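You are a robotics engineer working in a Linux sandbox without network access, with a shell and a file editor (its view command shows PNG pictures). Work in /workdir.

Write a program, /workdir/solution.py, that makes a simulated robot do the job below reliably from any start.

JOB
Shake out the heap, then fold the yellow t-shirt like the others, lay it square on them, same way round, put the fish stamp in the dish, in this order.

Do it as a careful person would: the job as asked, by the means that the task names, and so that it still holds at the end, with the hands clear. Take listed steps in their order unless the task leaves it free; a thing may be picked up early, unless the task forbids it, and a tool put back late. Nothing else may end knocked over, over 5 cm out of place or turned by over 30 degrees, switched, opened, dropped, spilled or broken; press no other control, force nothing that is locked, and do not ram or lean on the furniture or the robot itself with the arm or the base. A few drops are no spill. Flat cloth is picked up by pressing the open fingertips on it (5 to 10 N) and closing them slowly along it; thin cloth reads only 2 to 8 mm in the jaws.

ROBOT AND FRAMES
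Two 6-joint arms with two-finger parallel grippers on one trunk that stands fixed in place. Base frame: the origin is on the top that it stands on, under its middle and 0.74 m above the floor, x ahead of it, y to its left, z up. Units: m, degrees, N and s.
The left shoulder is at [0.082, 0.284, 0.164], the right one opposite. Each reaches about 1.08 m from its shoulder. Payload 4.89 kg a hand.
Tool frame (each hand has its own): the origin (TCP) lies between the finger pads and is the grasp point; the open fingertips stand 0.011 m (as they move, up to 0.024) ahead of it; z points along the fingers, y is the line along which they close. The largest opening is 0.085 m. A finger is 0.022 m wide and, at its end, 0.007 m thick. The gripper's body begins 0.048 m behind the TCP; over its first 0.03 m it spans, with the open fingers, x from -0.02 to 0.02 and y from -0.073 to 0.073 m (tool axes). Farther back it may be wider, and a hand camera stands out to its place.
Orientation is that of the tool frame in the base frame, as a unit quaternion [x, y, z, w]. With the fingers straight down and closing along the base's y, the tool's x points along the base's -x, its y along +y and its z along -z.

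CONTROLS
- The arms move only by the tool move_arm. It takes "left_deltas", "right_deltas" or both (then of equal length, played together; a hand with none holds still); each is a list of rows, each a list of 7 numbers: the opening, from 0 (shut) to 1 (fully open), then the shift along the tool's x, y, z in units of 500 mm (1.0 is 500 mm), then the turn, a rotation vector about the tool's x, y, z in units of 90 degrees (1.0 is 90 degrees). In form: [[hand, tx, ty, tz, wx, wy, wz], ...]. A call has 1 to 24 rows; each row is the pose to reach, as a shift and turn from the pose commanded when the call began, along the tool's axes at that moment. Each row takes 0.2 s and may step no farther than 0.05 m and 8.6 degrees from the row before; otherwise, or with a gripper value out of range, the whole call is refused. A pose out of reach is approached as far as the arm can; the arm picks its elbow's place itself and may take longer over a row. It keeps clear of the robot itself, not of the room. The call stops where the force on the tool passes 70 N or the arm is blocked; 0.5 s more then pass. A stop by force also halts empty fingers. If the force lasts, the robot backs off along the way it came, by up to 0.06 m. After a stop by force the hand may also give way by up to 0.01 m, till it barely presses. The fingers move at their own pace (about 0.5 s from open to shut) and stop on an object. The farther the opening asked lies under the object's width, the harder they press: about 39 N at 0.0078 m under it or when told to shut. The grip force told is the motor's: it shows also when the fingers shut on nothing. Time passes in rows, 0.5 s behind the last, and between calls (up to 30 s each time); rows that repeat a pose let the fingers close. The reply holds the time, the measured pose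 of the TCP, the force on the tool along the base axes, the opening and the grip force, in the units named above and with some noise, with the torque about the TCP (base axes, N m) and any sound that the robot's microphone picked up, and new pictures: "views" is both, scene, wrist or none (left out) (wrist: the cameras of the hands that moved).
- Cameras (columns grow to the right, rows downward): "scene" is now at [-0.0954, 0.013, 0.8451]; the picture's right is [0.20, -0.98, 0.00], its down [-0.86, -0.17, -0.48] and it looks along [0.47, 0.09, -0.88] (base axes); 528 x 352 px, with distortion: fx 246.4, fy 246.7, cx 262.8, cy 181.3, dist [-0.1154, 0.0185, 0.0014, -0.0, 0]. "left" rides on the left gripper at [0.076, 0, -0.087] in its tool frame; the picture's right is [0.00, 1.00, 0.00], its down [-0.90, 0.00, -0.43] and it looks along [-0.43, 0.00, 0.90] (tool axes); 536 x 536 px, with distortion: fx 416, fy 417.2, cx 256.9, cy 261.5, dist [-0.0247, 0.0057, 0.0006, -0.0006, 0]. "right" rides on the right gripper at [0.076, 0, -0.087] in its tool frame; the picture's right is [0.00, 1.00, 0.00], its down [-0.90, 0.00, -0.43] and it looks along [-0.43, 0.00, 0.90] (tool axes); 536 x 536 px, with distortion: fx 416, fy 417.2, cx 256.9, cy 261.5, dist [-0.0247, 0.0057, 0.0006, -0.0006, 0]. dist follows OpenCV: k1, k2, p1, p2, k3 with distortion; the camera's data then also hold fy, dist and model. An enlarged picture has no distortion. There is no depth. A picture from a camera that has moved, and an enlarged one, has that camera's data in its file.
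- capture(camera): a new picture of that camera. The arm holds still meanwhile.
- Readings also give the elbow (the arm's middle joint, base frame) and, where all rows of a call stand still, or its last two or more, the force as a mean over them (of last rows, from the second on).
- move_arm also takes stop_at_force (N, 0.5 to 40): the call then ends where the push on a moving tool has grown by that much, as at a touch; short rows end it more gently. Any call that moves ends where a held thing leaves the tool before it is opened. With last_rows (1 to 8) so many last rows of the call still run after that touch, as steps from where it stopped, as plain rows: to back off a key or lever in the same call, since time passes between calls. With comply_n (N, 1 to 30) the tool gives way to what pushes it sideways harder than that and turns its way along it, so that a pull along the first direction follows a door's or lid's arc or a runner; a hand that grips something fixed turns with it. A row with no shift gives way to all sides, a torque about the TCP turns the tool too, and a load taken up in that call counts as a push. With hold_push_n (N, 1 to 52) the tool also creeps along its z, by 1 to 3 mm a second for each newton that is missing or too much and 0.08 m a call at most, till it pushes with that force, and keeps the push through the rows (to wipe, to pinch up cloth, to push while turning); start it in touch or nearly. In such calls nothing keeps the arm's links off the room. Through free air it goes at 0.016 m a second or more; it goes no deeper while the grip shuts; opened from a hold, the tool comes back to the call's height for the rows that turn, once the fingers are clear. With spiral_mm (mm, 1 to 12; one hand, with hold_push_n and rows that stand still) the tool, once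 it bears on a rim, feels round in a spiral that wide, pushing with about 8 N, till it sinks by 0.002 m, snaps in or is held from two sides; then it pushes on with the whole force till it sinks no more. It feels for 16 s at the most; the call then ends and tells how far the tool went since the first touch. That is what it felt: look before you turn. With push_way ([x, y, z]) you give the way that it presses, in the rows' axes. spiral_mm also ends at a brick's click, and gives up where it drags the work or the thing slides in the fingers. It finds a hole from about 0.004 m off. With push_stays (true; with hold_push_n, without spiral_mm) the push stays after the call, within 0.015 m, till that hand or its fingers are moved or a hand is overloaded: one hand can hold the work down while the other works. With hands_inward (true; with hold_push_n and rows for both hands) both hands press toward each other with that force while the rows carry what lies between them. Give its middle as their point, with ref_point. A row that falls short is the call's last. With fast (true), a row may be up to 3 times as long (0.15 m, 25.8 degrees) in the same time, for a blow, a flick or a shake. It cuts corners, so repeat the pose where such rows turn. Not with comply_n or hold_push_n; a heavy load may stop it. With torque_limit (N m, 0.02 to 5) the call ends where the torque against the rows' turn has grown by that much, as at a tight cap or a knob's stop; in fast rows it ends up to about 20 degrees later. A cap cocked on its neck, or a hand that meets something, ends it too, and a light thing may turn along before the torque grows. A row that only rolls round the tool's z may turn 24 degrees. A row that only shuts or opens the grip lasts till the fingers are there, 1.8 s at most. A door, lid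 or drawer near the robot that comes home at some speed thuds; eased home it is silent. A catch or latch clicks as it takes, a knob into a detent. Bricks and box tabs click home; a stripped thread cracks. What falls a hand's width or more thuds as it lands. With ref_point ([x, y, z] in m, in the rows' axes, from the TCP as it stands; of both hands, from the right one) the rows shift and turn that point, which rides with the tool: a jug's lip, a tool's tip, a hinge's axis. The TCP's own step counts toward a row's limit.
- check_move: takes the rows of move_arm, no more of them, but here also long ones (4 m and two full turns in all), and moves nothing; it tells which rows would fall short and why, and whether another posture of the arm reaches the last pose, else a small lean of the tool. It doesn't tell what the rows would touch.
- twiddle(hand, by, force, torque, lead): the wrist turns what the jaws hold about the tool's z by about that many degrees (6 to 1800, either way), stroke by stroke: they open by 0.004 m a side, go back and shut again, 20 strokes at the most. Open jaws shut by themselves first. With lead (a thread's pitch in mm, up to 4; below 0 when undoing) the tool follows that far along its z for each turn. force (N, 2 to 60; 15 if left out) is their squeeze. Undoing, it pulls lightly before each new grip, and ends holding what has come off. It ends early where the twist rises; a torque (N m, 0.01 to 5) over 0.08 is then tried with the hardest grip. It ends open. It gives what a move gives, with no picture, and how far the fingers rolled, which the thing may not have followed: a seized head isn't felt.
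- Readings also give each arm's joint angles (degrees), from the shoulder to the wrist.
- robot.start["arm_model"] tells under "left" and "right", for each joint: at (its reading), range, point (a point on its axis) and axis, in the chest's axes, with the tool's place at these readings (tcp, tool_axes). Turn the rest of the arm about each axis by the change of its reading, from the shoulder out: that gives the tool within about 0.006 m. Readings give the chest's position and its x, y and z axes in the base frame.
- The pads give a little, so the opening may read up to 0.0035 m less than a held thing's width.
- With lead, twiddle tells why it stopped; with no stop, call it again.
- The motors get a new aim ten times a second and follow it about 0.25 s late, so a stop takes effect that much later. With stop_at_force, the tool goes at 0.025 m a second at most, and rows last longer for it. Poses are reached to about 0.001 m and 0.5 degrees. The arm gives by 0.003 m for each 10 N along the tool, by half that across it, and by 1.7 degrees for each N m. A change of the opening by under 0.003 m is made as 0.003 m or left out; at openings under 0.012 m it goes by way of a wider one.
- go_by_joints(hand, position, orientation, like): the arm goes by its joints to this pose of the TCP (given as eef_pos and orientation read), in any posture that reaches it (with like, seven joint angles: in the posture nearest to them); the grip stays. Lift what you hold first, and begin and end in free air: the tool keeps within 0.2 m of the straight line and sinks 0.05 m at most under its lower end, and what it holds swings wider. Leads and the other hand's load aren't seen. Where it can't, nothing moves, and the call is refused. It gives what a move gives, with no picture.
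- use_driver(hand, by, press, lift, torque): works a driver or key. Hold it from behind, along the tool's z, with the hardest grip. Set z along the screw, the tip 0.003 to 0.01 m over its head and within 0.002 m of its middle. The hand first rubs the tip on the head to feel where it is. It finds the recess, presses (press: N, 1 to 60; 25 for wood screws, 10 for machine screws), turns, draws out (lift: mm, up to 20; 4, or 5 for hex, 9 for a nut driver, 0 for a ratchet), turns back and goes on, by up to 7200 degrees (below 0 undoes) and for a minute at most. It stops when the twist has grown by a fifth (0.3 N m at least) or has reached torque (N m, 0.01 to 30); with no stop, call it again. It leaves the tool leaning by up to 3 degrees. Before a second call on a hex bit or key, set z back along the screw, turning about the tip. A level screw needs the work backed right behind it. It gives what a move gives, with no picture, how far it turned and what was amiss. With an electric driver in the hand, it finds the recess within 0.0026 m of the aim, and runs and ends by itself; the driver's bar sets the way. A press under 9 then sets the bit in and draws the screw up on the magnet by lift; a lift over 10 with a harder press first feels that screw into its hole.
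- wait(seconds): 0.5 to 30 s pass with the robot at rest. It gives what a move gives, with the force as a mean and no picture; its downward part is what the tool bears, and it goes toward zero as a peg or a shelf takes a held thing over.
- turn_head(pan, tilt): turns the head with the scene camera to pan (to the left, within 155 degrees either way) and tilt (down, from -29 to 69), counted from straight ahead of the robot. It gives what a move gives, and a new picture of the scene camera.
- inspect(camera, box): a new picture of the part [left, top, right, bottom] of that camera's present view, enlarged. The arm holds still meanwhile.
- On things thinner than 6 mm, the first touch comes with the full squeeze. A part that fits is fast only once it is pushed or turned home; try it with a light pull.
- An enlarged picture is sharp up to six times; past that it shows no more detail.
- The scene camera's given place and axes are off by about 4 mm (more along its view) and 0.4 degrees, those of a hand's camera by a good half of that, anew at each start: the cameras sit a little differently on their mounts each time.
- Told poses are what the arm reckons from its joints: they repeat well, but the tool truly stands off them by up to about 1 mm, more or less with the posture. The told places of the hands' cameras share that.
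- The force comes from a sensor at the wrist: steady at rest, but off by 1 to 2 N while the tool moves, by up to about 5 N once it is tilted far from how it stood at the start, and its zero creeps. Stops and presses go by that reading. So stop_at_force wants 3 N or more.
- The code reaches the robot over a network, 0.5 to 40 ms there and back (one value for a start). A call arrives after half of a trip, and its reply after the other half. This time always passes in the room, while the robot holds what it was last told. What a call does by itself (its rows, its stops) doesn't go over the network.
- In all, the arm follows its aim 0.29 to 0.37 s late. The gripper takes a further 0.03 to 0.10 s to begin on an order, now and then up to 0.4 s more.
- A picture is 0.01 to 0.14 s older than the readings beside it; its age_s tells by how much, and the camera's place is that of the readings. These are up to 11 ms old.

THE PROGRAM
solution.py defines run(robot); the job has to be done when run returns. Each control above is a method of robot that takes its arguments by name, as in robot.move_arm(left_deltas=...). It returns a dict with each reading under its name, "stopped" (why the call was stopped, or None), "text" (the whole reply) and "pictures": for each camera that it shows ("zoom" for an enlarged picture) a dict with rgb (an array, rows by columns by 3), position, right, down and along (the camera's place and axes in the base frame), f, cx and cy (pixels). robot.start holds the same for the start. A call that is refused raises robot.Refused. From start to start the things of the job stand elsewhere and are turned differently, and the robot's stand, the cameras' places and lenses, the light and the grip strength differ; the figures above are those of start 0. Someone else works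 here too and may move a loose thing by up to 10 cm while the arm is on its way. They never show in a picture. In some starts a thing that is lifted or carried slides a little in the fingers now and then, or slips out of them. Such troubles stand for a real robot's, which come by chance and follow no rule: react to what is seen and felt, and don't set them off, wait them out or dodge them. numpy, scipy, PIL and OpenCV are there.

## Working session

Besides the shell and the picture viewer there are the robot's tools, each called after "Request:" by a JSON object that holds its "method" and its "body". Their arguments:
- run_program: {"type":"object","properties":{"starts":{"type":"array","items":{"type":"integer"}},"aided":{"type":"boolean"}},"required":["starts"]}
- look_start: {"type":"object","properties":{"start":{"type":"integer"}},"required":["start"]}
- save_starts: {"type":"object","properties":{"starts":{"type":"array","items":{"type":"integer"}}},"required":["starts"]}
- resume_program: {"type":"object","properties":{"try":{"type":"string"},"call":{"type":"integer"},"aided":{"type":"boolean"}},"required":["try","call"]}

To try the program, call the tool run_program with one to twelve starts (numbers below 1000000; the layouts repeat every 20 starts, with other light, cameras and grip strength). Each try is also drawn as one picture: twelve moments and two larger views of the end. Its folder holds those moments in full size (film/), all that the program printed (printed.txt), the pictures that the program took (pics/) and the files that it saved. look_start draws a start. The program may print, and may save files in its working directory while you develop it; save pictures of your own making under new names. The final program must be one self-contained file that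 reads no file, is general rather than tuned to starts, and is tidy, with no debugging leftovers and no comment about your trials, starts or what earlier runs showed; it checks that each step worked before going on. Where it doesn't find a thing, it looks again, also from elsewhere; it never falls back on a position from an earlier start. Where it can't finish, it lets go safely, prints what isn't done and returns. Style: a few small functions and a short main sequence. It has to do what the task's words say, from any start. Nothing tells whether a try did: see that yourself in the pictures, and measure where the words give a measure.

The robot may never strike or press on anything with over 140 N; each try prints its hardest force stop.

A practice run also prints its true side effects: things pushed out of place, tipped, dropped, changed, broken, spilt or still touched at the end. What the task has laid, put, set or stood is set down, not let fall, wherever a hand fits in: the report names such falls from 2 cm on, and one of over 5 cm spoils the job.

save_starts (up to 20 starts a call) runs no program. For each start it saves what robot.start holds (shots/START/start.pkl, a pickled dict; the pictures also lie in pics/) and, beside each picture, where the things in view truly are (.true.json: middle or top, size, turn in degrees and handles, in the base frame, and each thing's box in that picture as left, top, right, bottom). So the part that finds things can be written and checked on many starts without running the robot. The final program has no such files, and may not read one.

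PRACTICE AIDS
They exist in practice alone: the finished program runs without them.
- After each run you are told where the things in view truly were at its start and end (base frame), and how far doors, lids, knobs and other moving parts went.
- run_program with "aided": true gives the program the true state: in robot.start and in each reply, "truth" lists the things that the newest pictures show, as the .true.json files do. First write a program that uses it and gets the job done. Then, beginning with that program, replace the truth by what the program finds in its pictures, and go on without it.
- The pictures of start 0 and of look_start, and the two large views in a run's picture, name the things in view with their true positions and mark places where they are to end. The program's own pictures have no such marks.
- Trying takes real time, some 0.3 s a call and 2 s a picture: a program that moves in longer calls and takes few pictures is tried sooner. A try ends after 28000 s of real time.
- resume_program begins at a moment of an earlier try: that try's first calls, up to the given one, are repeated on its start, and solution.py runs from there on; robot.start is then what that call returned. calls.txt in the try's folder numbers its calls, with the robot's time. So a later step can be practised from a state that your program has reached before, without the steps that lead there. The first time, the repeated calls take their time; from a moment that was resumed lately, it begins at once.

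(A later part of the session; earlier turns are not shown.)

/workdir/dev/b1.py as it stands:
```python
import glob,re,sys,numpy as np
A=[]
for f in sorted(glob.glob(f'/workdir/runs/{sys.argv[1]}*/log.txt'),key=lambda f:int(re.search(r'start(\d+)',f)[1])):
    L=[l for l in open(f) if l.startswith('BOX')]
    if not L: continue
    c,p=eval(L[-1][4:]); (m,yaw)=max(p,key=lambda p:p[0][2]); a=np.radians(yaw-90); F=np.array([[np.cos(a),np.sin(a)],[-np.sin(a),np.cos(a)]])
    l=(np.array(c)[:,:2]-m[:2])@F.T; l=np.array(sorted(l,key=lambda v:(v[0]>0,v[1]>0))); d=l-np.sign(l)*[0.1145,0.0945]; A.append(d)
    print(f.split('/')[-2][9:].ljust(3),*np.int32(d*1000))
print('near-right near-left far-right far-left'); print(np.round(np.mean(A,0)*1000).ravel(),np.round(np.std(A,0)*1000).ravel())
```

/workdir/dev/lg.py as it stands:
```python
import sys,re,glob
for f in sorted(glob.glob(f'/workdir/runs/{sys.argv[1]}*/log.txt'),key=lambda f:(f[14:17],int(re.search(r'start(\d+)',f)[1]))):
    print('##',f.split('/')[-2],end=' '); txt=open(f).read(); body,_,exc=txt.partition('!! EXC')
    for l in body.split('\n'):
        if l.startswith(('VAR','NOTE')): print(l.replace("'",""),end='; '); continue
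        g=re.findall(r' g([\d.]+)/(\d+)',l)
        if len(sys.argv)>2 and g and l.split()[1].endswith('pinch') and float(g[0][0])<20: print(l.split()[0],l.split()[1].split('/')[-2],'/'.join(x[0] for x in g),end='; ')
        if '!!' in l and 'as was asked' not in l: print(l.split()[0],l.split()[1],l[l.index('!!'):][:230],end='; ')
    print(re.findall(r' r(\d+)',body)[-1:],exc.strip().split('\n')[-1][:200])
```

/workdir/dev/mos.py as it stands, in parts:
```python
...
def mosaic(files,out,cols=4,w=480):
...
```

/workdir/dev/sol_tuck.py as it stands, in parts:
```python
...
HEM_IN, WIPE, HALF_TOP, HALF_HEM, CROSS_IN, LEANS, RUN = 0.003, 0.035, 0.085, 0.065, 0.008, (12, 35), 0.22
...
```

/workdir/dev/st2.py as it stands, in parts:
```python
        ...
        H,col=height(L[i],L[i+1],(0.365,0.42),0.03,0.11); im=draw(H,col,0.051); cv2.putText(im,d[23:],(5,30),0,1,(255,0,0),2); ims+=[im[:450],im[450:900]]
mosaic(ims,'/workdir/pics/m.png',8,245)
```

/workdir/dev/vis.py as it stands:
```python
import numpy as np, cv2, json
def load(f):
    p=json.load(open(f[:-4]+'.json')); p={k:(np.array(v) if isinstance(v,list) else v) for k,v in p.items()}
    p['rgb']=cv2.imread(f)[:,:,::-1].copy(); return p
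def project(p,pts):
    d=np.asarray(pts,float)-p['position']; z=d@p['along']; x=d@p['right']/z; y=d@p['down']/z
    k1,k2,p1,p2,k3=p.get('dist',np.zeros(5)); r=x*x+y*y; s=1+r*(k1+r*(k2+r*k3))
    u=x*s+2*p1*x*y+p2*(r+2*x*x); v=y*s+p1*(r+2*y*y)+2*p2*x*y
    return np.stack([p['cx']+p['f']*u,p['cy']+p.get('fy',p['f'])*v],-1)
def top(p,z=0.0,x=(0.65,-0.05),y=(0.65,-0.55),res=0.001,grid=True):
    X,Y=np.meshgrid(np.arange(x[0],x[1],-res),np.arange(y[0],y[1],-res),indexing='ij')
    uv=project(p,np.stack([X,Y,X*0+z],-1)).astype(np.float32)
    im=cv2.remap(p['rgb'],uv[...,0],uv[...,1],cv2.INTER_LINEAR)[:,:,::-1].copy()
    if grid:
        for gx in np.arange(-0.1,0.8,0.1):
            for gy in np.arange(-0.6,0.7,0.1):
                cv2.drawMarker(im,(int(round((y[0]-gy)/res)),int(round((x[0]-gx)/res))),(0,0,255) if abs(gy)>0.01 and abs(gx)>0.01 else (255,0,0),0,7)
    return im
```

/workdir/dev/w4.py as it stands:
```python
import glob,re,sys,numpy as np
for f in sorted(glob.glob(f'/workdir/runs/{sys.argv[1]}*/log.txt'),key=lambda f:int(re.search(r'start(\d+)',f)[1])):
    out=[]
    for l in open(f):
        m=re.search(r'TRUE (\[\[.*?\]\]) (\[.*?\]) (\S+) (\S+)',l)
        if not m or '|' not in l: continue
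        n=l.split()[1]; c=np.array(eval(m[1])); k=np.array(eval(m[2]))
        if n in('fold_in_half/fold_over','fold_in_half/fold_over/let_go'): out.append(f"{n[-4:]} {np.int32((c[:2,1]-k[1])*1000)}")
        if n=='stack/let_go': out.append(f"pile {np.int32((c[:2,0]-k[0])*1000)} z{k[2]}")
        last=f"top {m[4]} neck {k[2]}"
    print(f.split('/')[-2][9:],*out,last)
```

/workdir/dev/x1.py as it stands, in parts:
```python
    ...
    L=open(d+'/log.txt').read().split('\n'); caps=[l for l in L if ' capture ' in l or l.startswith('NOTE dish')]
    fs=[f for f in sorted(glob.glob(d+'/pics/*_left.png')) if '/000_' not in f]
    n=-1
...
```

Request:
{"method": "run_program", "body": {"starts": [112,113,114,115,116,117,118,119,120,121,122,123], "aided": true}}

```text
start 112: the program ran to its end; ended at 201 s after 84 calls; force stops 0; side effects: none; picture: runs/030_start112/film.png
truly, at the start (base frame, m): yellow t-shirt middle [0.433, -0.096, 0.032], its own corners (two of the hem, then the upper outer ends) [[0.354, -0.1, 0.001], [0.426, -0.091, 0.001], [0.482, -0.194, 0.001], [0.378, -0.019, 0.001]], the middle of its top edge [0.517, -0.118, 0.005], 21% lying open; fish stamp middle [0.305, 0.204, 0.023], turned 100.0 degrees; dish top [0.443, 0.227, 0.013], turned 100.0 degrees; dish middle [0.443, 0.227, 0.017], turned 100.0 degrees; folded yellow t-shirt middle [0.364, 0.421, 0.04], turned 101.0 degrees; shirt board middle [0.371, 0.352, 0.005], turned 100.0 degrees; folded yellow t-shirt middle [0.354, 0.409, 0.019], turned 98.0 degrees
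truly, at the end (base frame, m): yellow t-shirt middle [0.379, 0.418, 0.063], its own corners (two of the hem, then the upper outer ends) [[0.293, 0.372, 0.067], [0.281, 0.425, 0.061], [0.379, 0.404, 0.074], [0.383, 0.419, 0.061]], the middle of its top edge [0.278, 0.401, 0.063], 27% lying open; fish stamp middle [0.446, 0.227, 0.027], turned -170.0 degrees; dish top [0.443, 0.227, 0.013], turned 100.0 degrees; folded yellow t-shirt middle [0.364, 0.421, 0.04], turned 101.0 degrees; folded yellow t-shirt middle [0.354, 0.409, 0.019], turned 98.0 degrees; shirt board middle [0.371, 0.352, 0.005], turned 100.0 degrees; dish middle [0.443, 0.227, 0.017], turned 100.0 degrees

start 113: the program ran to its end; ended at 222 s after 91 calls; force stops 0; side effects: none; picture: runs/030_start113/film.png
truly, at the start (base frame, m): yellow t-shirt middle [0.433, -0.096, 0.032], its own corners (two of the hem, then the upper outer ends) [[0.354, -0.1, 0.001], [0.426, -0.091, 0.001], [0.482, -0.194, 0.001], [0.378, -0.019, 0.001]], the middle of its top edge [0.517, -0.118, 0.005], 21% lying open; fish stamp middle [0.265, 0.221, 0.023], turned 87.0 degrees; dish top [0.404, 0.213, 0.013], turned 87.0 degrees; folded yellow t-shirt middle [0.372, 0.42, 0.04], turned 88.0 degrees; folded yellow t-shirt middle [0.362, 0.419, 0.019], turned 85.0 degrees; dish middle [0.404, 0.213, 0.017], turned 87.0 degrees; shirt board middle [0.363, 0.35, 0.005], turned 87.0 degrees
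truly, at the end (base frame, m): yellow t-shirt middle [0.386, 0.416, 0.063], its own corners (two of the hem, then the upper outer ends) [[0.301, 0.395, 0.06], [0.302, 0.446, 0.061], [0.376, 0.455, 0.062], [0.347, 0.419, 0.068]], the middle of its top edge [0.279, 0.434, 0.052], 28% lying open; fish stamp middle [0.403, 0.213, 0.027], turned 176.0 degrees; dish top [0.404, 0.213, 0.013], turned 87.0 degrees; folded yellow t-shirt middle [0.372, 0.42, 0.04], turned 88.0 degrees; folded yellow t-shirt middle [0.362, 0.419, 0.019], turned 85.0 degrees; shirt board middle [0.363, 0.35, 0.005], turned 87.0 degrees; dish middle [0.404, 0.213, 0.017], turned 87.0 degrees

start 114: the program ran to its end; ended at 207 s after 86 calls; force stops 0; side effects: none; picture: runs/030_start114/film.png
truly, at the start (base frame, m): yellow t-shirt middle [0.433, -0.096, 0.032], its own corners (two of the hem, then the upper outer ends) [[0.354, -0.1, 0.001], [0.426, -0.091, 0.001], [0.482, -0.194, 0.001], [0.378, -0.019, 0.001]], the middle of its top edge [0.517, -0.118, 0.005], 21% lying open; fish stamp middle [0.221, 0.22, 0.023], turned 83.0 degrees; dish top [0.36, 0.204, 0.013], turned 83.0 degrees; dish middle [0.36, 0.204, 0.017], turned 83.0 degrees; folded yellow t-shirt middle [0.339, 0.412, 0.04], turned 85.0 degrees; shirt board middle [0.326, 0.343, 0.005], turned 83.0 degrees; folded yellow t-shirt middle [0.329, 0.414, 0.019], turned 82.0 degrees
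truly, at the end (base frame, m): yellow t-shirt middle [0.352, 0.411, 0.062], its own corners (two of the hem, then the upper outer ends) [[0.253, 0.379, 0.061], [0.265, 0.447, 0.061], [0.356, 0.444, 0.062], [0.356, 0.398, 0.065]], the middle of its top edge [0.241, 0.42, 0.052], 28% lying open; fish stamp middle [0.362, 0.206, 0.027], turned 173.0 degrees; dish top [0.36, 0.204, 0.013], turned 83.0 degrees; folded yellow t-shirt middle [0.339, 0.412, 0.04], turned 85.0 degrees; folded yellow t-shirt middle [0.329, 0.414, 0.019], turned 82.0 degrees; shirt board middle [0.326, 0.343, 0.005], turned 83.0 degrees; dish middle [0.36, 0.204, 0.017], turned 83.0 degrees

start 115: the program ran to its end; ended at 231 s after 92 calls; force stops 0; side effects: none; picture: runs/030_start115/film.png
truly, at the start (base frame, m): yellow t-shirt middle [0.433, -0.096, 0.032], its own corners (two of the hem, then the upper outer ends) [[0.354, -0.1, 0.001], [0.426, -0.091, 0.001], [0.482, -0.194, 0.001], [0.378, -0.019, 0.001]], the middle of its top edge [0.517, -0.118, 0.005], 21% lying open; fish stamp middle [0.284, 0.228, 0.023], turned 96.0 degrees; dish top [0.423, 0.242, 0.013], turned 96.0 degrees; dish middle [0.423, 0.242, 0.017], turned 96.0 degrees; folded yellow t-shirt middle [0.357, 0.441, 0.04], turned 97.0 degrees; shirt board middle [0.359, 0.371, 0.005], turned 96.0 degrees; folded yellow t-shirt middle [0.346, 0.432, 0.019], turned 95.0 degrees
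truly, at the end (base frame, m): yellow t-shirt middle [0.371, 0.436, 0.062], its own corners (two of the hem, then the upper outer ends) [[0.287, 0.392, 0.063], [0.28, 0.444, 0.06], [0.363, 0.49, 0.067], [0.362, 0.449, 0.064]], the middle of its top edge [0.26, 0.419, 0.052], 29% lying open; fish stamp middle [0.421, 0.238, 0.027], turned -174.0 degrees; dish top [0.423, 0.242, 0.013], turned 96.0 degrees; folded yellow t-shirt middle [0.357, 0.441, 0.04], turned 97.0 degrees; folded yellow t-shirt middle [0.346, 0.432, 0.019], turned 95.0 degrees; shirt board middle [0.359, 0.371, 0.005], turned 96.0 degrees; dish middle [0.423, 0.242, 0.017], turned 96.0 degrees

start 116: the program ran to its end; ended at 248 s after 105 calls; force stops 0; side effects: none; picture: runs/030_start116/film.png
truly, at the start (base frame, m): yellow t-shirt middle [0.427, -0.114, 0.032], its own corners (two of the hem, then the upper outer ends) [[0.506, -0.11, 0.001], [0.434, -0.119, 0.001], [0.378, -0.016, 0.001], [0.482, -0.191, 0.001]], the middle of its top edge [0.343, -0.092, 0.005], 20% lying open; fish stamp middle [0.26, 0.244, 0.023], turned 86.0 degrees; dish top [0.4, 0.234, 0.013], turned 86.0 degrees; dish middle [0.4, 0.234, 0.017], turned 86.0 degrees
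truly, at the end (base frame, m): yellow t-shirt middle [0.383, 0.435, 0.062], its own corners (two of the hem, then the upper outer ends) [[0.295, 0.416, 0.059], [0.289, 0.469, 0.061], [0.334, 0.487, 0.061], [0.376, 0.456, 0.062]], the middle of its top edge [0.272, 0.451, 0.052], 28% lying open; fish stamp middle [0.404, 0.234, 0.027], turned -1.0 degrees; dish top [0.405, 0.234, 0.013], turned 88.0 degrees; folded yellow t-shirt middle [0.369, 0.442, 0.04], turned 87.0 degrees; folded yellow t-shirt middle [0.36, 0.441, 0.019], turned 85.0 degrees; shirt board middle [0.36, 0.373, 0.005], turned 86.0 degrees; dish middle [0.405, 0.234, 0.017], turned 88.0 degrees

start 117: the program ran to its end; ended at 208 s after 87 calls; force stops 0; side effects: none; picture: runs/030_start117/film.png
truly, at the start (base frame, m): yellow t-shirt middle [0.427, -0.114, 0.032], its own corners (two of the hem, then the upper outer ends) [[0.506, -0.11, 0.001], [0.434, -0.119, 0.001], [0.378, -0.016, 0.001], [0.482, -0.191, 0.001]], the middle of its top edge [0.343, -0.092, 0.005], 20% lying open; fish stamp middle [0.237, 0.259, 0.023], turned 79.0 degrees; dish top [0.375, 0.232, 0.013], turned 79.0 degrees; dish middle [0.375, 0.232, 0.017], turned 79.0 degrees; shirt board middle [0.351, 0.374, 0.005], turned 79.0 degrees; folded yellow t-shirt middle [0.37, 0.442, 0.04], turned 80.0 degrees; folded yellow t-shirt middle [0.36, 0.444, 0.019], turned 78.0 degrees
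truly, at the end (base frame, m): yellow t-shirt middle [0.384, 0.435, 0.063], its own corners (two of the hem, then the upper outer ends) [[0.292, 0.434, 0.061], [0.298, 0.481, 0.061], [0.355, 0.444, 0.075], [0.376, 0.455, 0.064]], the middle of its top edge [0.275, 0.456, 0.052], 28% lying open; fish stamp middle [0.377, 0.232, 0.027], turned 169.0 degrees; dish top [0.375, 0.232, 0.013], turned 79.0 degrees; folded yellow t-shirt middle [0.37, 0.442, 0.04], turned 80.0 degrees; folded yellow t-shirt middle [0.36, 0.444, 0.019], turned 78.0 degrees; shirt board middle [0.351, 0.374, 0.005], turned 79.0 degrees; dish middle [0.375, 0.232, 0.017], turned 79.0 degrees

start 118: the program ran to its end; ended at 205 s after 85 calls; force stops 0; side effects: none; picture: runs/030_start118/film.png
truly, at the start (base frame, m): yellow t-shirt middle [0.427, -0.114, 0.032], its own corners (two of the hem, then the upper outer ends) [[0.506, -0.11, 0.001], [0.434, -0.119, 0.001], [0.378, -0.016, 0.001], [0.482, -0.191, 0.001]], the middle of its top edge [0.343, -0.092, 0.005], 20% lying open; fish stamp middle [0.211, 0.255, 0.023], turned 76.0 degrees; dish top [0.347, 0.221, 0.013], turned 76.0 degrees; dish middle [0.347, 0.221, 0.017], turned 76.0 degrees; shirt board middle [0.331, 0.364, 0.005], turned 76.0 degrees; folded yellow t-shirt middle [0.353, 0.43, 0.04], turned 77.0 degrees
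truly, at the end (base frame, m): yellow t-shirt middle [0.378, 0.417, 0.062], its own corners (two of the hem, then the upper outer ends) [[0.284, 0.409, 0.06], [0.296, 0.475, 0.06], [0.355, 0.473, 0.062], [0.377, 0.439, 0.064]], the middle of its top edge [0.272, 0.448, 0.052], 28% lying open; fish stamp middle [0.351, 0.221, 0.027], turned 166.0 degrees; dish top [0.347, 0.221, 0.013], turned 76.0 degrees; folded yellow t-shirt middle [0.353, 0.43, 0.04], turned 77.0 degrees; folded yellow t-shirt middle [0.344, 0.431, 0.019], turned 74.0 degrees; shirt board middle [0.331, 0.364, 0.005], turned 76.0 degrees; dish middle [0.347, 0.221, 0.017], turned 76.0 degrees

start 119: the program ran to its end; ended at 219 s after 88 calls; force stops 0; side effects: none; picture: runs/030_start119/film.png
truly, at the start (base frame, m): yellow t-shirt middle [0.433, -0.096, 0.032], its own corners (two of the hem, then the upper outer ends) [[0.354, -0.1, 0.001], [0.426, -0.091, 0.001], [0.482, -0.194, 0.001], [0.378, -0.019, 0.001]], the middle of its top edge [0.517, -0.118, 0.005], 21% lying open; fish stamp middle [0.276, 0.198, 0.023], turned 98.0 degrees; dish top [0.414, 0.218, 0.013], turned 98.0 degrees; folded yellow t-shirt middle [0.341, 0.414, 0.04], turned 99.0 degrees; dish middle [0.414, 0.218, 0.017], turned 98.0 degrees; folded yellow t-shirt middle [0.33, 0.402, 0.019], turned 97.0 degrees; shirt board middle [0.346, 0.344, 0.005], turned 98.0 degrees
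truly, at the end (base frame, m): yellow t-shirt middle [0.355, 0.419, 0.063], its own corners (two of the hem, then the upper outer ends) [[0.276, 0.381, 0.059], [0.265, 0.425, 0.06], [0.346, 0.459, 0.061], [0.367, 0.403, 0.06]], the middle of its top edge [0.249, 0.406, 0.056], 27% lying open; fish stamp middle [0.418, 0.222, 0.027], turned -172.0 degrees; dish top [0.414, 0.218, 0.013], turned 98.0 degrees; folded yellow t-shirt middle [0.341, 0.414, 0.04], turned 99.0 degrees; folded yellow t-shirt middle [0.33, 0.402, 0.019], turned 97.0 degrees; shirt board middle [0.346, 0.344, 0.005], turned 98.0 degrees; dish middle [0.414, 0.218, 0.017], turned 98.0 degrees

start 120: the program ran to its end; ended at 339 s after 134 calls; force stops 0; side effects: none; picture: runs/030_start120/film.png
truly, at the start (base frame, m): yellow t-shirt middle [0.433, -0.096, 0.032], its own corners (two of the hem, then the upper outer ends) [[0.354, -0.1, 0.001], [0.426, -0.091, 0.001], [0.482, -0.194, 0.001], [0.378, -0.019, 0.001]], the middle of its top edge [0.517, -0.118, 0.005], 21% lying open; fish stamp middle [0.276, 0.21, 0.023], turned 90.0 degrees; dish top [0.416, 0.21, 0.013], turned 90.0 degrees; dish middle [0.416, 0.21, 0.017], turned 90.0 degrees; folded yellow t-shirt middle [0.371, 0.415, 0.04], turned 91.0 degrees; shirt board middle [0.366, 0.345, 0.005], turned 90.0 degrees; folded yellow t-shirt middle [0.361, 0.411, 0.019], turned 89.0 degrees
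truly, at the end (base frame, m): yellow t-shirt middle [0.377, 0.411, 0.062], its own corners (two of the hem, then the upper outer ends) [[0.27, 0.392, 0.066], [0.29, 0.469, 0.069], [0.386, 0.403, 0.071], [0.383, 0.37, 0.067]], the middle of its top edge [0.276, 0.409, 0.063], 28% lying open; fish stamp middle [0.417, 0.212, 0.027], turned 180.0 degrees; dish top [0.416, 0.21, 0.013], turned 90.0 degrees; folded yellow t-shirt middle [0.371, 0.414, 0.04], turned 91.0 degrees; folded yellow t-shirt middle [0.361, 0.41, 0.019], turned 89.0 degrees; shirt board middle [0.366, 0.345, 0.005], turned 90.0 degrees; dish middle [0.416, 0.21, 0.017], turned 90.0 degrees

start 121: the program ran to its end; ended at 227 s after 90 calls; force stops 0; side effects: none; picture: runs/030_start121/film.png
truly, at the start (base frame, m): yellow t-shirt middle [0.433, -0.096, 0.032], its own corners (two of the hem, then the upper outer ends) [[0.354, -0.1, 0.001], [0.426, -0.091, 0.001], [0.482, -0.194, 0.001], [0.378, -0.019, 0.001]], the middle of its top edge [0.517, -0.118, 0.005], 21% lying open; fish stamp middle [0.272, 0.213, 0.023], turned 94.0 degrees; dish top [0.412, 0.222, 0.013], turned 94.0 degrees; folded yellow t-shirt middle [0.353, 0.423, 0.04], turned 95.0 degrees; folded yellow t-shirt middle [0.341, 0.416, 0.019], turned 93.0 degrees; shirt board middle [0.353, 0.354, 0.005], turned 94.0 degrees; dish middle [0.412, 0.222, 0.017], turned 94.0 degrees
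truly, at the end (base frame, m): yellow t-shirt middle [0.369, 0.423, 0.063], its own corners (two of the hem, then the upper outer ends) [[0.29, 0.379, 0.063], [0.281, 0.435, 0.061], [0.364, 0.448, 0.061], [0.369, 0.393, 0.065]], the middle of its top edge [0.265, 0.418, 0.052], 28% lying open; fish stamp middle [0.416, 0.223, 0.027], turned -176.0 degrees; dish top [0.412, 0.222, 0.013], turned 94.0 degrees; folded yellow t-shirt middle [0.353, 0.423, 0.04], turned 95.0 degrees; folded yellow t-shirt middle [0.341, 0.416, 0.019], turned 93.0 degrees; shirt board middle [0.353, 0.354, 0.005], turned 94.0 degrees; dish middle [0.412, 0.222, 0.017], turned 94.0 degrees

start 122: the program ran to its end; ended at 220 s after 91 calls; force stops 0; side effects: none; picture: runs/030_start122/film.png
truly, at the start (base frame, m): yellow t-shirt middle [0.427, -0.114, 0.032], its own corners (two of the hem, then the upper outer ends) [[0.506, -0.11, 0.001], [0.434, -0.119, 0.001], [0.378, -0.016, 0.001], [0.482, -0.191, 0.001]], the middle of its top edge [0.343, -0.092, 0.005], 20% lying open; fish stamp middle [0.265, 0.221, 0.023], turned 96.0 degrees; dish top [0.404, 0.235, 0.013], turned 96.0 degrees; dish middle [0.404, 0.235, 0.017], turned 96.0 degrees
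truly, at the end (base frame, m): yellow t-shirt middle [0.357, 0.433, 0.061], its own corners (two of the hem, then the upper outer ends) [[0.277, 0.396, 0.06], [0.263, 0.468, 0.06], [0.339, 0.478, 0.065], [0.346, 0.436, 0.06]], the middle of its top edge [0.243, 0.43, 0.052], 30% lying open; fish stamp middle [0.409, 0.238, 0.027], turned -175.0 degrees; dish top [0.404, 0.235, 0.013], turned 96.0 degrees; folded yellow t-shirt middle [0.339, 0.434, 0.04], turned 97.0 degrees; folded yellow t-shirt middle [0.327, 0.425, 0.019], turned 94.0 degrees; shirt board middle [0.341, 0.364, 0.005], turned 96.0 degrees; dish middle [0.404, 0.235, 0.017], turned 96.0 degrees

start 123: the program ran to its end; ended at 215 s after 89 calls; force stops 0; side effects: none; picture: runs/030_start123/film.png
truly, at the start (base frame, m): yellow t-shirt middle [0.427, -0.114, 0.032], its own corners (two of the hem, then the upper outer ends) [[0.506, -0.11, 0.001], [0.434, -0.119, 0.001], [0.378, -0.016, 0.001], [0.482, -0.191, 0.001]], the middle of its top edge [0.343, -0.092, 0.005], 20% lying open; fish stamp middle [0.211, 0.265, 0.023], turned 72.0 degrees; dish top [0.344, 0.221, 0.013], turned 72.0 degrees; dish middle [0.344, 0.221, 0.017], turned 72.0 degrees; shirt board middle [0.339, 0.365, 0.005], turned 72.0 degrees; folded yellow t-shirt middle [0.365, 0.43, 0.04], turned 73.0 degrees; folded yellow t-shirt middle [0.356, 0.428, 0.019], turned 70.0 degrees
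truly, at the end (base frame, m): yellow t-shirt middle [0.372, 0.415, 0.062], its own corners (two of the hem, then the upper outer ends) [[0.285, 0.422, 0.06], [0.298, 0.474, 0.063], [0.34, 0.453, 0.058], [0.327, 0.412, 0.072]], the middle of its top edge [0.285, 0.458, 0.064], 27% lying open; fish stamp middle [0.345, 0.217, 0.027], turned 162.0 degrees; dish top [0.344, 0.221, 0.013], turned 72.0 degrees; folded yellow t-shirt middle [0.365, 0.43, 0.04], turned 73.0 degrees; folded yellow t-shirt middle [0.356, 0.428, 0.019], turned 70.0 degrees; shirt board middle [0.339, 0.365, 0.005], turned 72.0 degrees; dish middle [0.344, 0.221, 0.017], turned 72.0 degrees
```

```bash
cd /workdir; python3 dev/lg.py 030; python3 dev/b1.py 030; python3 dev/w4.py 030; cat > dev/fin.py <<'EOF'
"""fin.py RUN [cols width]: last survey picture of the left camera"""
from vis import *; from mos import mosaic; import glob,sys,re
ims=[]
for d in sorted(glob.glob(f'/workdir/runs/{sys.argv[1]}*'),key=lambda d:int(re.search(r'start(\d+)',d)[1])):
    fs=[f for f in sorted(glob.glob(d+'/pics/*_left.png')) if '/000_' not in f and load(f)['position'][2]>0.48]
    im=top(load(fs[-1]),z=0.06,x=(0.54,0.18),y=(0.62,0.233),res=0.000667); cv2.putText(im,re.search(r'start(\d+)',d)[1],(5,30),0,1,(255,255,255),2); ims.append(im)
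mosaic(ims,'/workdir/pics/m.png',*(map(int,sys.argv[2:4]) if len(sys.argv)>2 else (6,320)))
EOF
python3 dev/fin.py 030
```

```text
## 030_start112 VAR -1 {}; NOTE [440 320 322 446]; NOTE [439 256 250 321]; NOTE [437 190 182 201]; NOTE [222 196 194 200]; NOTE pull [14 -9]; NOTE pull [ 2 -5]; NOTE off [ 8 -4  2  1]; ['1474'] 
## 030_start113 VAR -1 {}; NOTE [440 320 318 406]; NOTE [437 254 250 301]; NOTE [431 186 182 192]; NOTE [222 188 190 192]; NOTE pull [ 5 -7]; NOTE pull [-4 -3]; NOTE off [ 9 -5  4 -3]; ['1689'] 
## 030_start114 VAR -1 {}; NOTE [437 320 322 412]; NOTE [434 254 252 311]; NOTE [436 186 182 192]; NOTE [225 192 190 194]; NOTE pull [ 6 -1]; NOTE pull [-1  2]; NOTE off [ 5 -3  2  3]; ['1550'] 
## 030_start115 VAR -1 {}; NOTE [437 320 320 438]; NOTE [436 254 250 336]; NOTE [432 184 180 197]; NOTE [222 188 192 192]; NOTE pull [  9 -11]; NOTE pull [-3 -4]; NOTE off [  4 -11   3  -2]; ['1832'] 
## 030_start116 VAR -1 {}; NOTE [436 314 310 464]; NOTE [433 258 254 332]; NOTE [432 190 182 196]; NOTE [221 192 196 199]; NOTE pull [ 13 -11]; NOTE pull [-1 -7]; NOTE off [ 8 -9  2  0]; NOTE ! Trying the stamp again: the stamp has been moved.; NOTE ! Trying the stamp again: the fingers met something beside the stamp.; ['1776'] 
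## 030_start117 VAR -1 {}; NOTE [440 316 312 418]; NOTE [438 262 254 335]; NOTE [435 192 182 198]; NOTE [224 182 196 196]; NOTE pull [ 13 -13]; NOTE pull [ 0 -6]; NOTE off [ 7 -7  4  6]; ['1563'] 
## 030_start118 VAR -1 {}; NOTE [439 322 318 460]; NOTE [439 260 256 340]; NOTE [436 193 190 197]; NOTE [225 186 190 192]; NOTE pull [ 20 -15]; NOTE pull [ 1 -8]; NOTE off [ 11 -11  15  -6]; ['1528'] 
## 030_start119 VAR -1 {}; NOTE [439 322 322 399]; NOTE [436 256 250 301]; NOTE [437 186 180 191]; NOTE [226 186 192 194]; NOTE pull [8 0]; NOTE pull [-2  2]; NOTE off [ 8 -1  1  4]; ['1787'] 
## 030_start120 VAR -1 {}; NOTE ! Starting the shirt again: a hand does not hold the shirt.; 26 shake_out/spread/pinch !! None ['left hand out of reach, approached as far as the arm can: row 22 (row 22: the arm would meet the other arm; short by 0.016 m and 4.0 degrees)']; NOTE ! Starting the shirt again: a pose was out of reach.; 27 put_back/let_go !! stopped in row 4 (left hand): the arm was blocked (arm near the other arm); the commanded pose is now the measured one ['stops so far: 1', 'stopped in row 4 (left hand): the arm was blocked (arm near the other arm); the command; 28 shake_out/find_cloth/find_cloth/surveys/stand_clear !! None ['stops so far: 1']; 30 shake_out/spread/pinch !! None ['stops so far: 1']; 31 shake_out/spread/pinch !! None ['stops so far: 1']; 32 shake_out/spread !! None ['stops so far: 1']; 33 shake_out/spread !! None ['stops so far: 1']; 35 shake_out/spread !! None ['stops so far: 1']; 36 shake_out/spread/shake !! None ['stops so far: 1']; 37 shake_out/spread !! None ['stops so far: 1']; 38 shake_out/spread/let_go !! None ['stops so far: 1']; 39 shake_out/find_cloth/find_cloth/surveys/stand_clear !! None ['stops so far: 1']; 41 shake_out/spread/pinch !! None ['stops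 so far: 1']; 42 shake_out/spread/pinch !! None ['stops so far: 1']; 43 shake_out/spread/pinch !! None ['stops so far: 1']; 44 shake_out/spread/pinch !! None ['stops so far: 1']; 45 shake_out/spread/pinch !! None ['stops so far: 1']; 46 shake_out/spread/pinch !! None ['stops so far: 1']; 47 shake_out/spread !! None ['right hand out of reach, approached as far as the arm can: row 6 (row 6: the arm would meet the other arm; short by 0.021 m and 5.0 degrees)', 'stops so far: 1']; NOTE ! Starting the shirt again: a pose was out of reach.; 48 put_back !! None ['left hand out of reach, approached as far as the arm can: row 3 (row 3: the arm would meet the other arm; short by 0.007 m and 3.0 degrees)', 'right hand out of reach, approached as far as the arm can: row 3 (row 3: the ; 49 put_back/let_go !! None ['right hand out of reach, approached as far as the arm can: row 6 (row 6: the arm would meet the other arm; short by 0.014 m and 0.0 degrees)', 'stops so far: 1']; 50 shake_out/find_cloth/find_cloth/surveys/stand_clear !! None ['right hand out of reach, approached as far as the arm can: row 1 (row 1: the arm would meet the other arm; short by 0.01 m and 1.0 degrees)', 'stops so far: 1']; NOTE ! Starting the shirt again: a pose was out of reach.; 51 put_back !! None ['left hand out of reach, approached as far as the arm can: row 2 (row 2: the arm would meet the other arm; short by 0.011 m and 6.0 degrees)', 'stops so far: 1']; 52 put_back/let_go !! None ['stops so far: 1']; 53 shake_out/find_cloth/find_cloth/surveys/stand_clear !! None ['stops so far: 1']; 55 shake_out/spread/pinch !! None ['stops so far: 1']; 56 shake_out/spread/pinch !! None ['stops so far: 1']; 57 shake_out/spread !! None ['stops so far: 1']; 58 shake_out/spread !! None ['stops so far: 1']; 60 shake_out/spread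 !! None ['stops so far: 1']; 61 shake_out/spread/shake !! None ['stops so far: 1']; 62 shake_out/spread !! None ['stops so far: 1']; 63 shake_out/spread/let_go !! None ['stops so far: 1']; 64 shake_out/find_cloth/find_cloth/surveys/stand_clear !! None ['stops so far: 1']; 66 shake_out/lay_flat/pinch !! None ['stops so far: 1']; 67 shake_out/lay_flat/pinch !! None ['stops so far: 1']; 68 shake_out/lay_flat !! None ['stops so far: 1']; 69 shake_out/lay_flat/shake !! None ['stops so far: 1']; 72 shake_out/lay_flat !! None ['stops so far: 1']; 73 shake_out/lay_flat !! None ['stops so far: 1']; 74 shake_out/lay_flat/let_go !! None ['stops so far: 1']; 75 check_shape/find_cloth/find_cloth/surveys/stand_clear !! None ['stops so far: 1']; NOTE [442 324 322 433]; 77 fold_side/fold_over/pinch !! None ['stops so far: 1']; 78 fold_side/fold_over/pinch !! None ['stops so far: 1']; 79 fold_side/fold_over !! None ['stops so far: 1']; 80 fold_side/let_go !! None ['stops so far: 1']; 81 check_shape/find_cloth/find_cloth/surveys/stand_clear !! None ['stops so far: 1']; NOTE [442 262 252 322]; 83 fold_side/fold_over/pinch !! None ['stops so far: 1']; 84 fold_side/fold_over/pinch !! None ['stops so far: 1']; 85 fold_side/fold_over !! None ['stops so far: 1']; 86 fold_side/let_go !! None ['stops so far: 1']; 87 check_shape/find_cloth/find_cloth/surveys/stand_clear !! None ['stops so far: 1']; NOTE [439 192 178 206]; 89 fold_in_half/fold_over/pinch !! None ['stops so far: 1']; 90 fold_in_half/fold_over/pinch !! None ['stops so far: 1']; 91 fold_in_half/fold_over/pinch !! None ['stops so far: 1']; 92 fold_in_half/fold_over/pinch !! None ['stops so far: 1']; 93 fold_in_half/fold_over !! None ['stops so far: 1']; 94 fold_in_half/let_go !! None ['stops so far: 1']; 95 check_shape/find_cloth/find_cloth/surveys/stand_clear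 !! None ['stops so far: 1']; NOTE [216 198 198 202]; 98 stack/pinch !! None ['stops so far: 1']; 99 stack/pinch !! None ['stops so far: 1']; 100 stack !! None ['stops so far: 1']; 101 stack !! None ['stops so far: 1']; 102 stack !! None ['stops so far: 1']; 103 stack/let_go !! None ['stops so far: 1']; 104 stack/stand_clear !! None ['stops so far: 1']; 105 smooth/stroke !! None ['stops so far: 1']; 106 smooth/find_cloth/find_cloth/surveys/stand_clear !! None ['stops so far: 1']; NOTE pull [  8 -10]; 108 smooth/stroke !! None ['stops so far: 1']; 109 smooth/find_cloth/find_cloth/surveys/stand_clear !! None ['stops so far: 1']; NOTE pull [-4 -7]; 111 smooth/stroke !! None ['stops so far: 1']; 112 smooth/stroke !! None ['stops so far: 1']; 113 smooth/stroke !! None ['stops so far: 1']; 114 smooth/stroke !! None ['stops so far: 1']; 115 smooth/stroke !! None ['stops so far: 1']; 116 smooth/stroke !! None ['stops so far: 1']; 117 check_pile/find_cloth/find_cloth/surveys/stand_clear !! None ['stops so far: 1']; NOTE off [10 -8 -6  4]; 119 put_stamp/find_stamp_and_dish !! None ['stops so far: 1']; 121 put_stamp/move_stamp !! None ['stops so far: 1']; 123 put_stamp/move_stamp !! None ['stops so far: 1']; 124 put_stamp/move_stamp !! None ['stops so far: 1']; 125 put_stamp/move_stamp !! None ['stops so far: 1']; 126 put_stamp/move_stamp !! None ['stops so far: 1']; 128 put_stamp/move_stamp !! None ['stops so far: 1']; 130 put_stamp/move_stamp !! None ['stops so far: 1']; 131 put_stamp/move_stamp !! None ['stops so far: 1']; 132 put_stamp/find_stamp_and_dish !! None ['stops so far: 1']; 134 stand_clear !! None ['stops so far: 1']; ['2208'] 
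## 030_start121 VAR -1 {}; NOTE [436 318 318 406]; NOTE [433 258 252 309]; NOTE [432 186 180 189]; NOTE [224 184 188 189]; NOTE pull [12 -6]; NOTE pull [-2 -4]; NOTE off [ 6 -6  9  5]; ['1850'] 
## 030_start122 VAR -1 {}; NOTE [435 316 304 420]; NOTE [437 264 252 338]; NOTE [433 200 188 206]; NOTE [223 198 206 208]; NOTE pull [ 12 -11]; NOTE pull [-3 -7]; NOTE off [  9 -13   7   6]; ['1698'] 
## 030_start123 VAR -1 {}; NOTE [437 316 312 438]; NOTE [436 250 248 287]; NOTE [433 186 180 201]; NOTE [226 194 190 197]; NOTE pull [  3 -15]; NOTE off [ 13 -10   0 -11]; ['1801'] 
112 [23 -3] [27 -9] [-4 -1] [-9 -8]
113 [33  0] [22 -9] [ -5 -11] [ -3 -10]
114 [25  0] [21 -5] [-4 -4] [-5 -1]
115 [33 -8] [ 13 -18] [-5 -7] [-7 -6]
116 [31 -3] [ 26 -12] [ -4 -11] [-8 -2]
117 [33 -3] [33 -8] [-12 -11] [-5 -3]
118 [41 -7] [ 37 -11] [  5 -15] [ 14 -16]
119 [27 10] [22 -9] [-8 -3] [-6  2]
120 [ 1 17] [15 -8] [-23 -13] [-9 -2]
121 [26  8] [ 14 -15] [ 7 10] [-9  0]
122 [27 -2] [37  3] [ -7 -18] [2 3]
123 [26 -4] [ 30 -12] [-11 -18] [ -2 -17]
near-right near-left far-right far-left
[ 28.   0.  25. -10.  -6.  -9.  -4.  -5.] [9. 8. 8. 5. 8. 8. 7. 7.]
112 over [29 33] pile [10 -3] z0.061 top 0.082 neck 0.063
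113 over [44 38] pile [15 15] z0.057 top 0.084 neck 0.052
114 over [34 41] pile [ 8 18] z0.057 top 0.081 neck 0.052
115 over [38 38] pile [18  9] z0.057 top 0.082 neck 0.052
116 over [32 57] pile [11  6] z0.063 top 0.083 neck 0.052
117 over [30 39] pile [ 8 14] z0.064 top 0.083 neck 0.052
118 over [29 53] pile [ 2 14] z0.052 top 0.081 neck 0.052
119 over [42 37] pile [ 9 -2] z0.078 top 0.082 neck 0.056
120 over [18 20] pile [-11  18] z0.062 top 0.082 neck 0.063
121 over [39 45] pile [14  4] z0.058 top 0.084 neck 0.052
122 over [39 42] pile [23  5] z0.056 top 0.081 neck 0.052
123 over [50 37] pile [ 0 15] z0.067 top 0.083 neck 0.064
```

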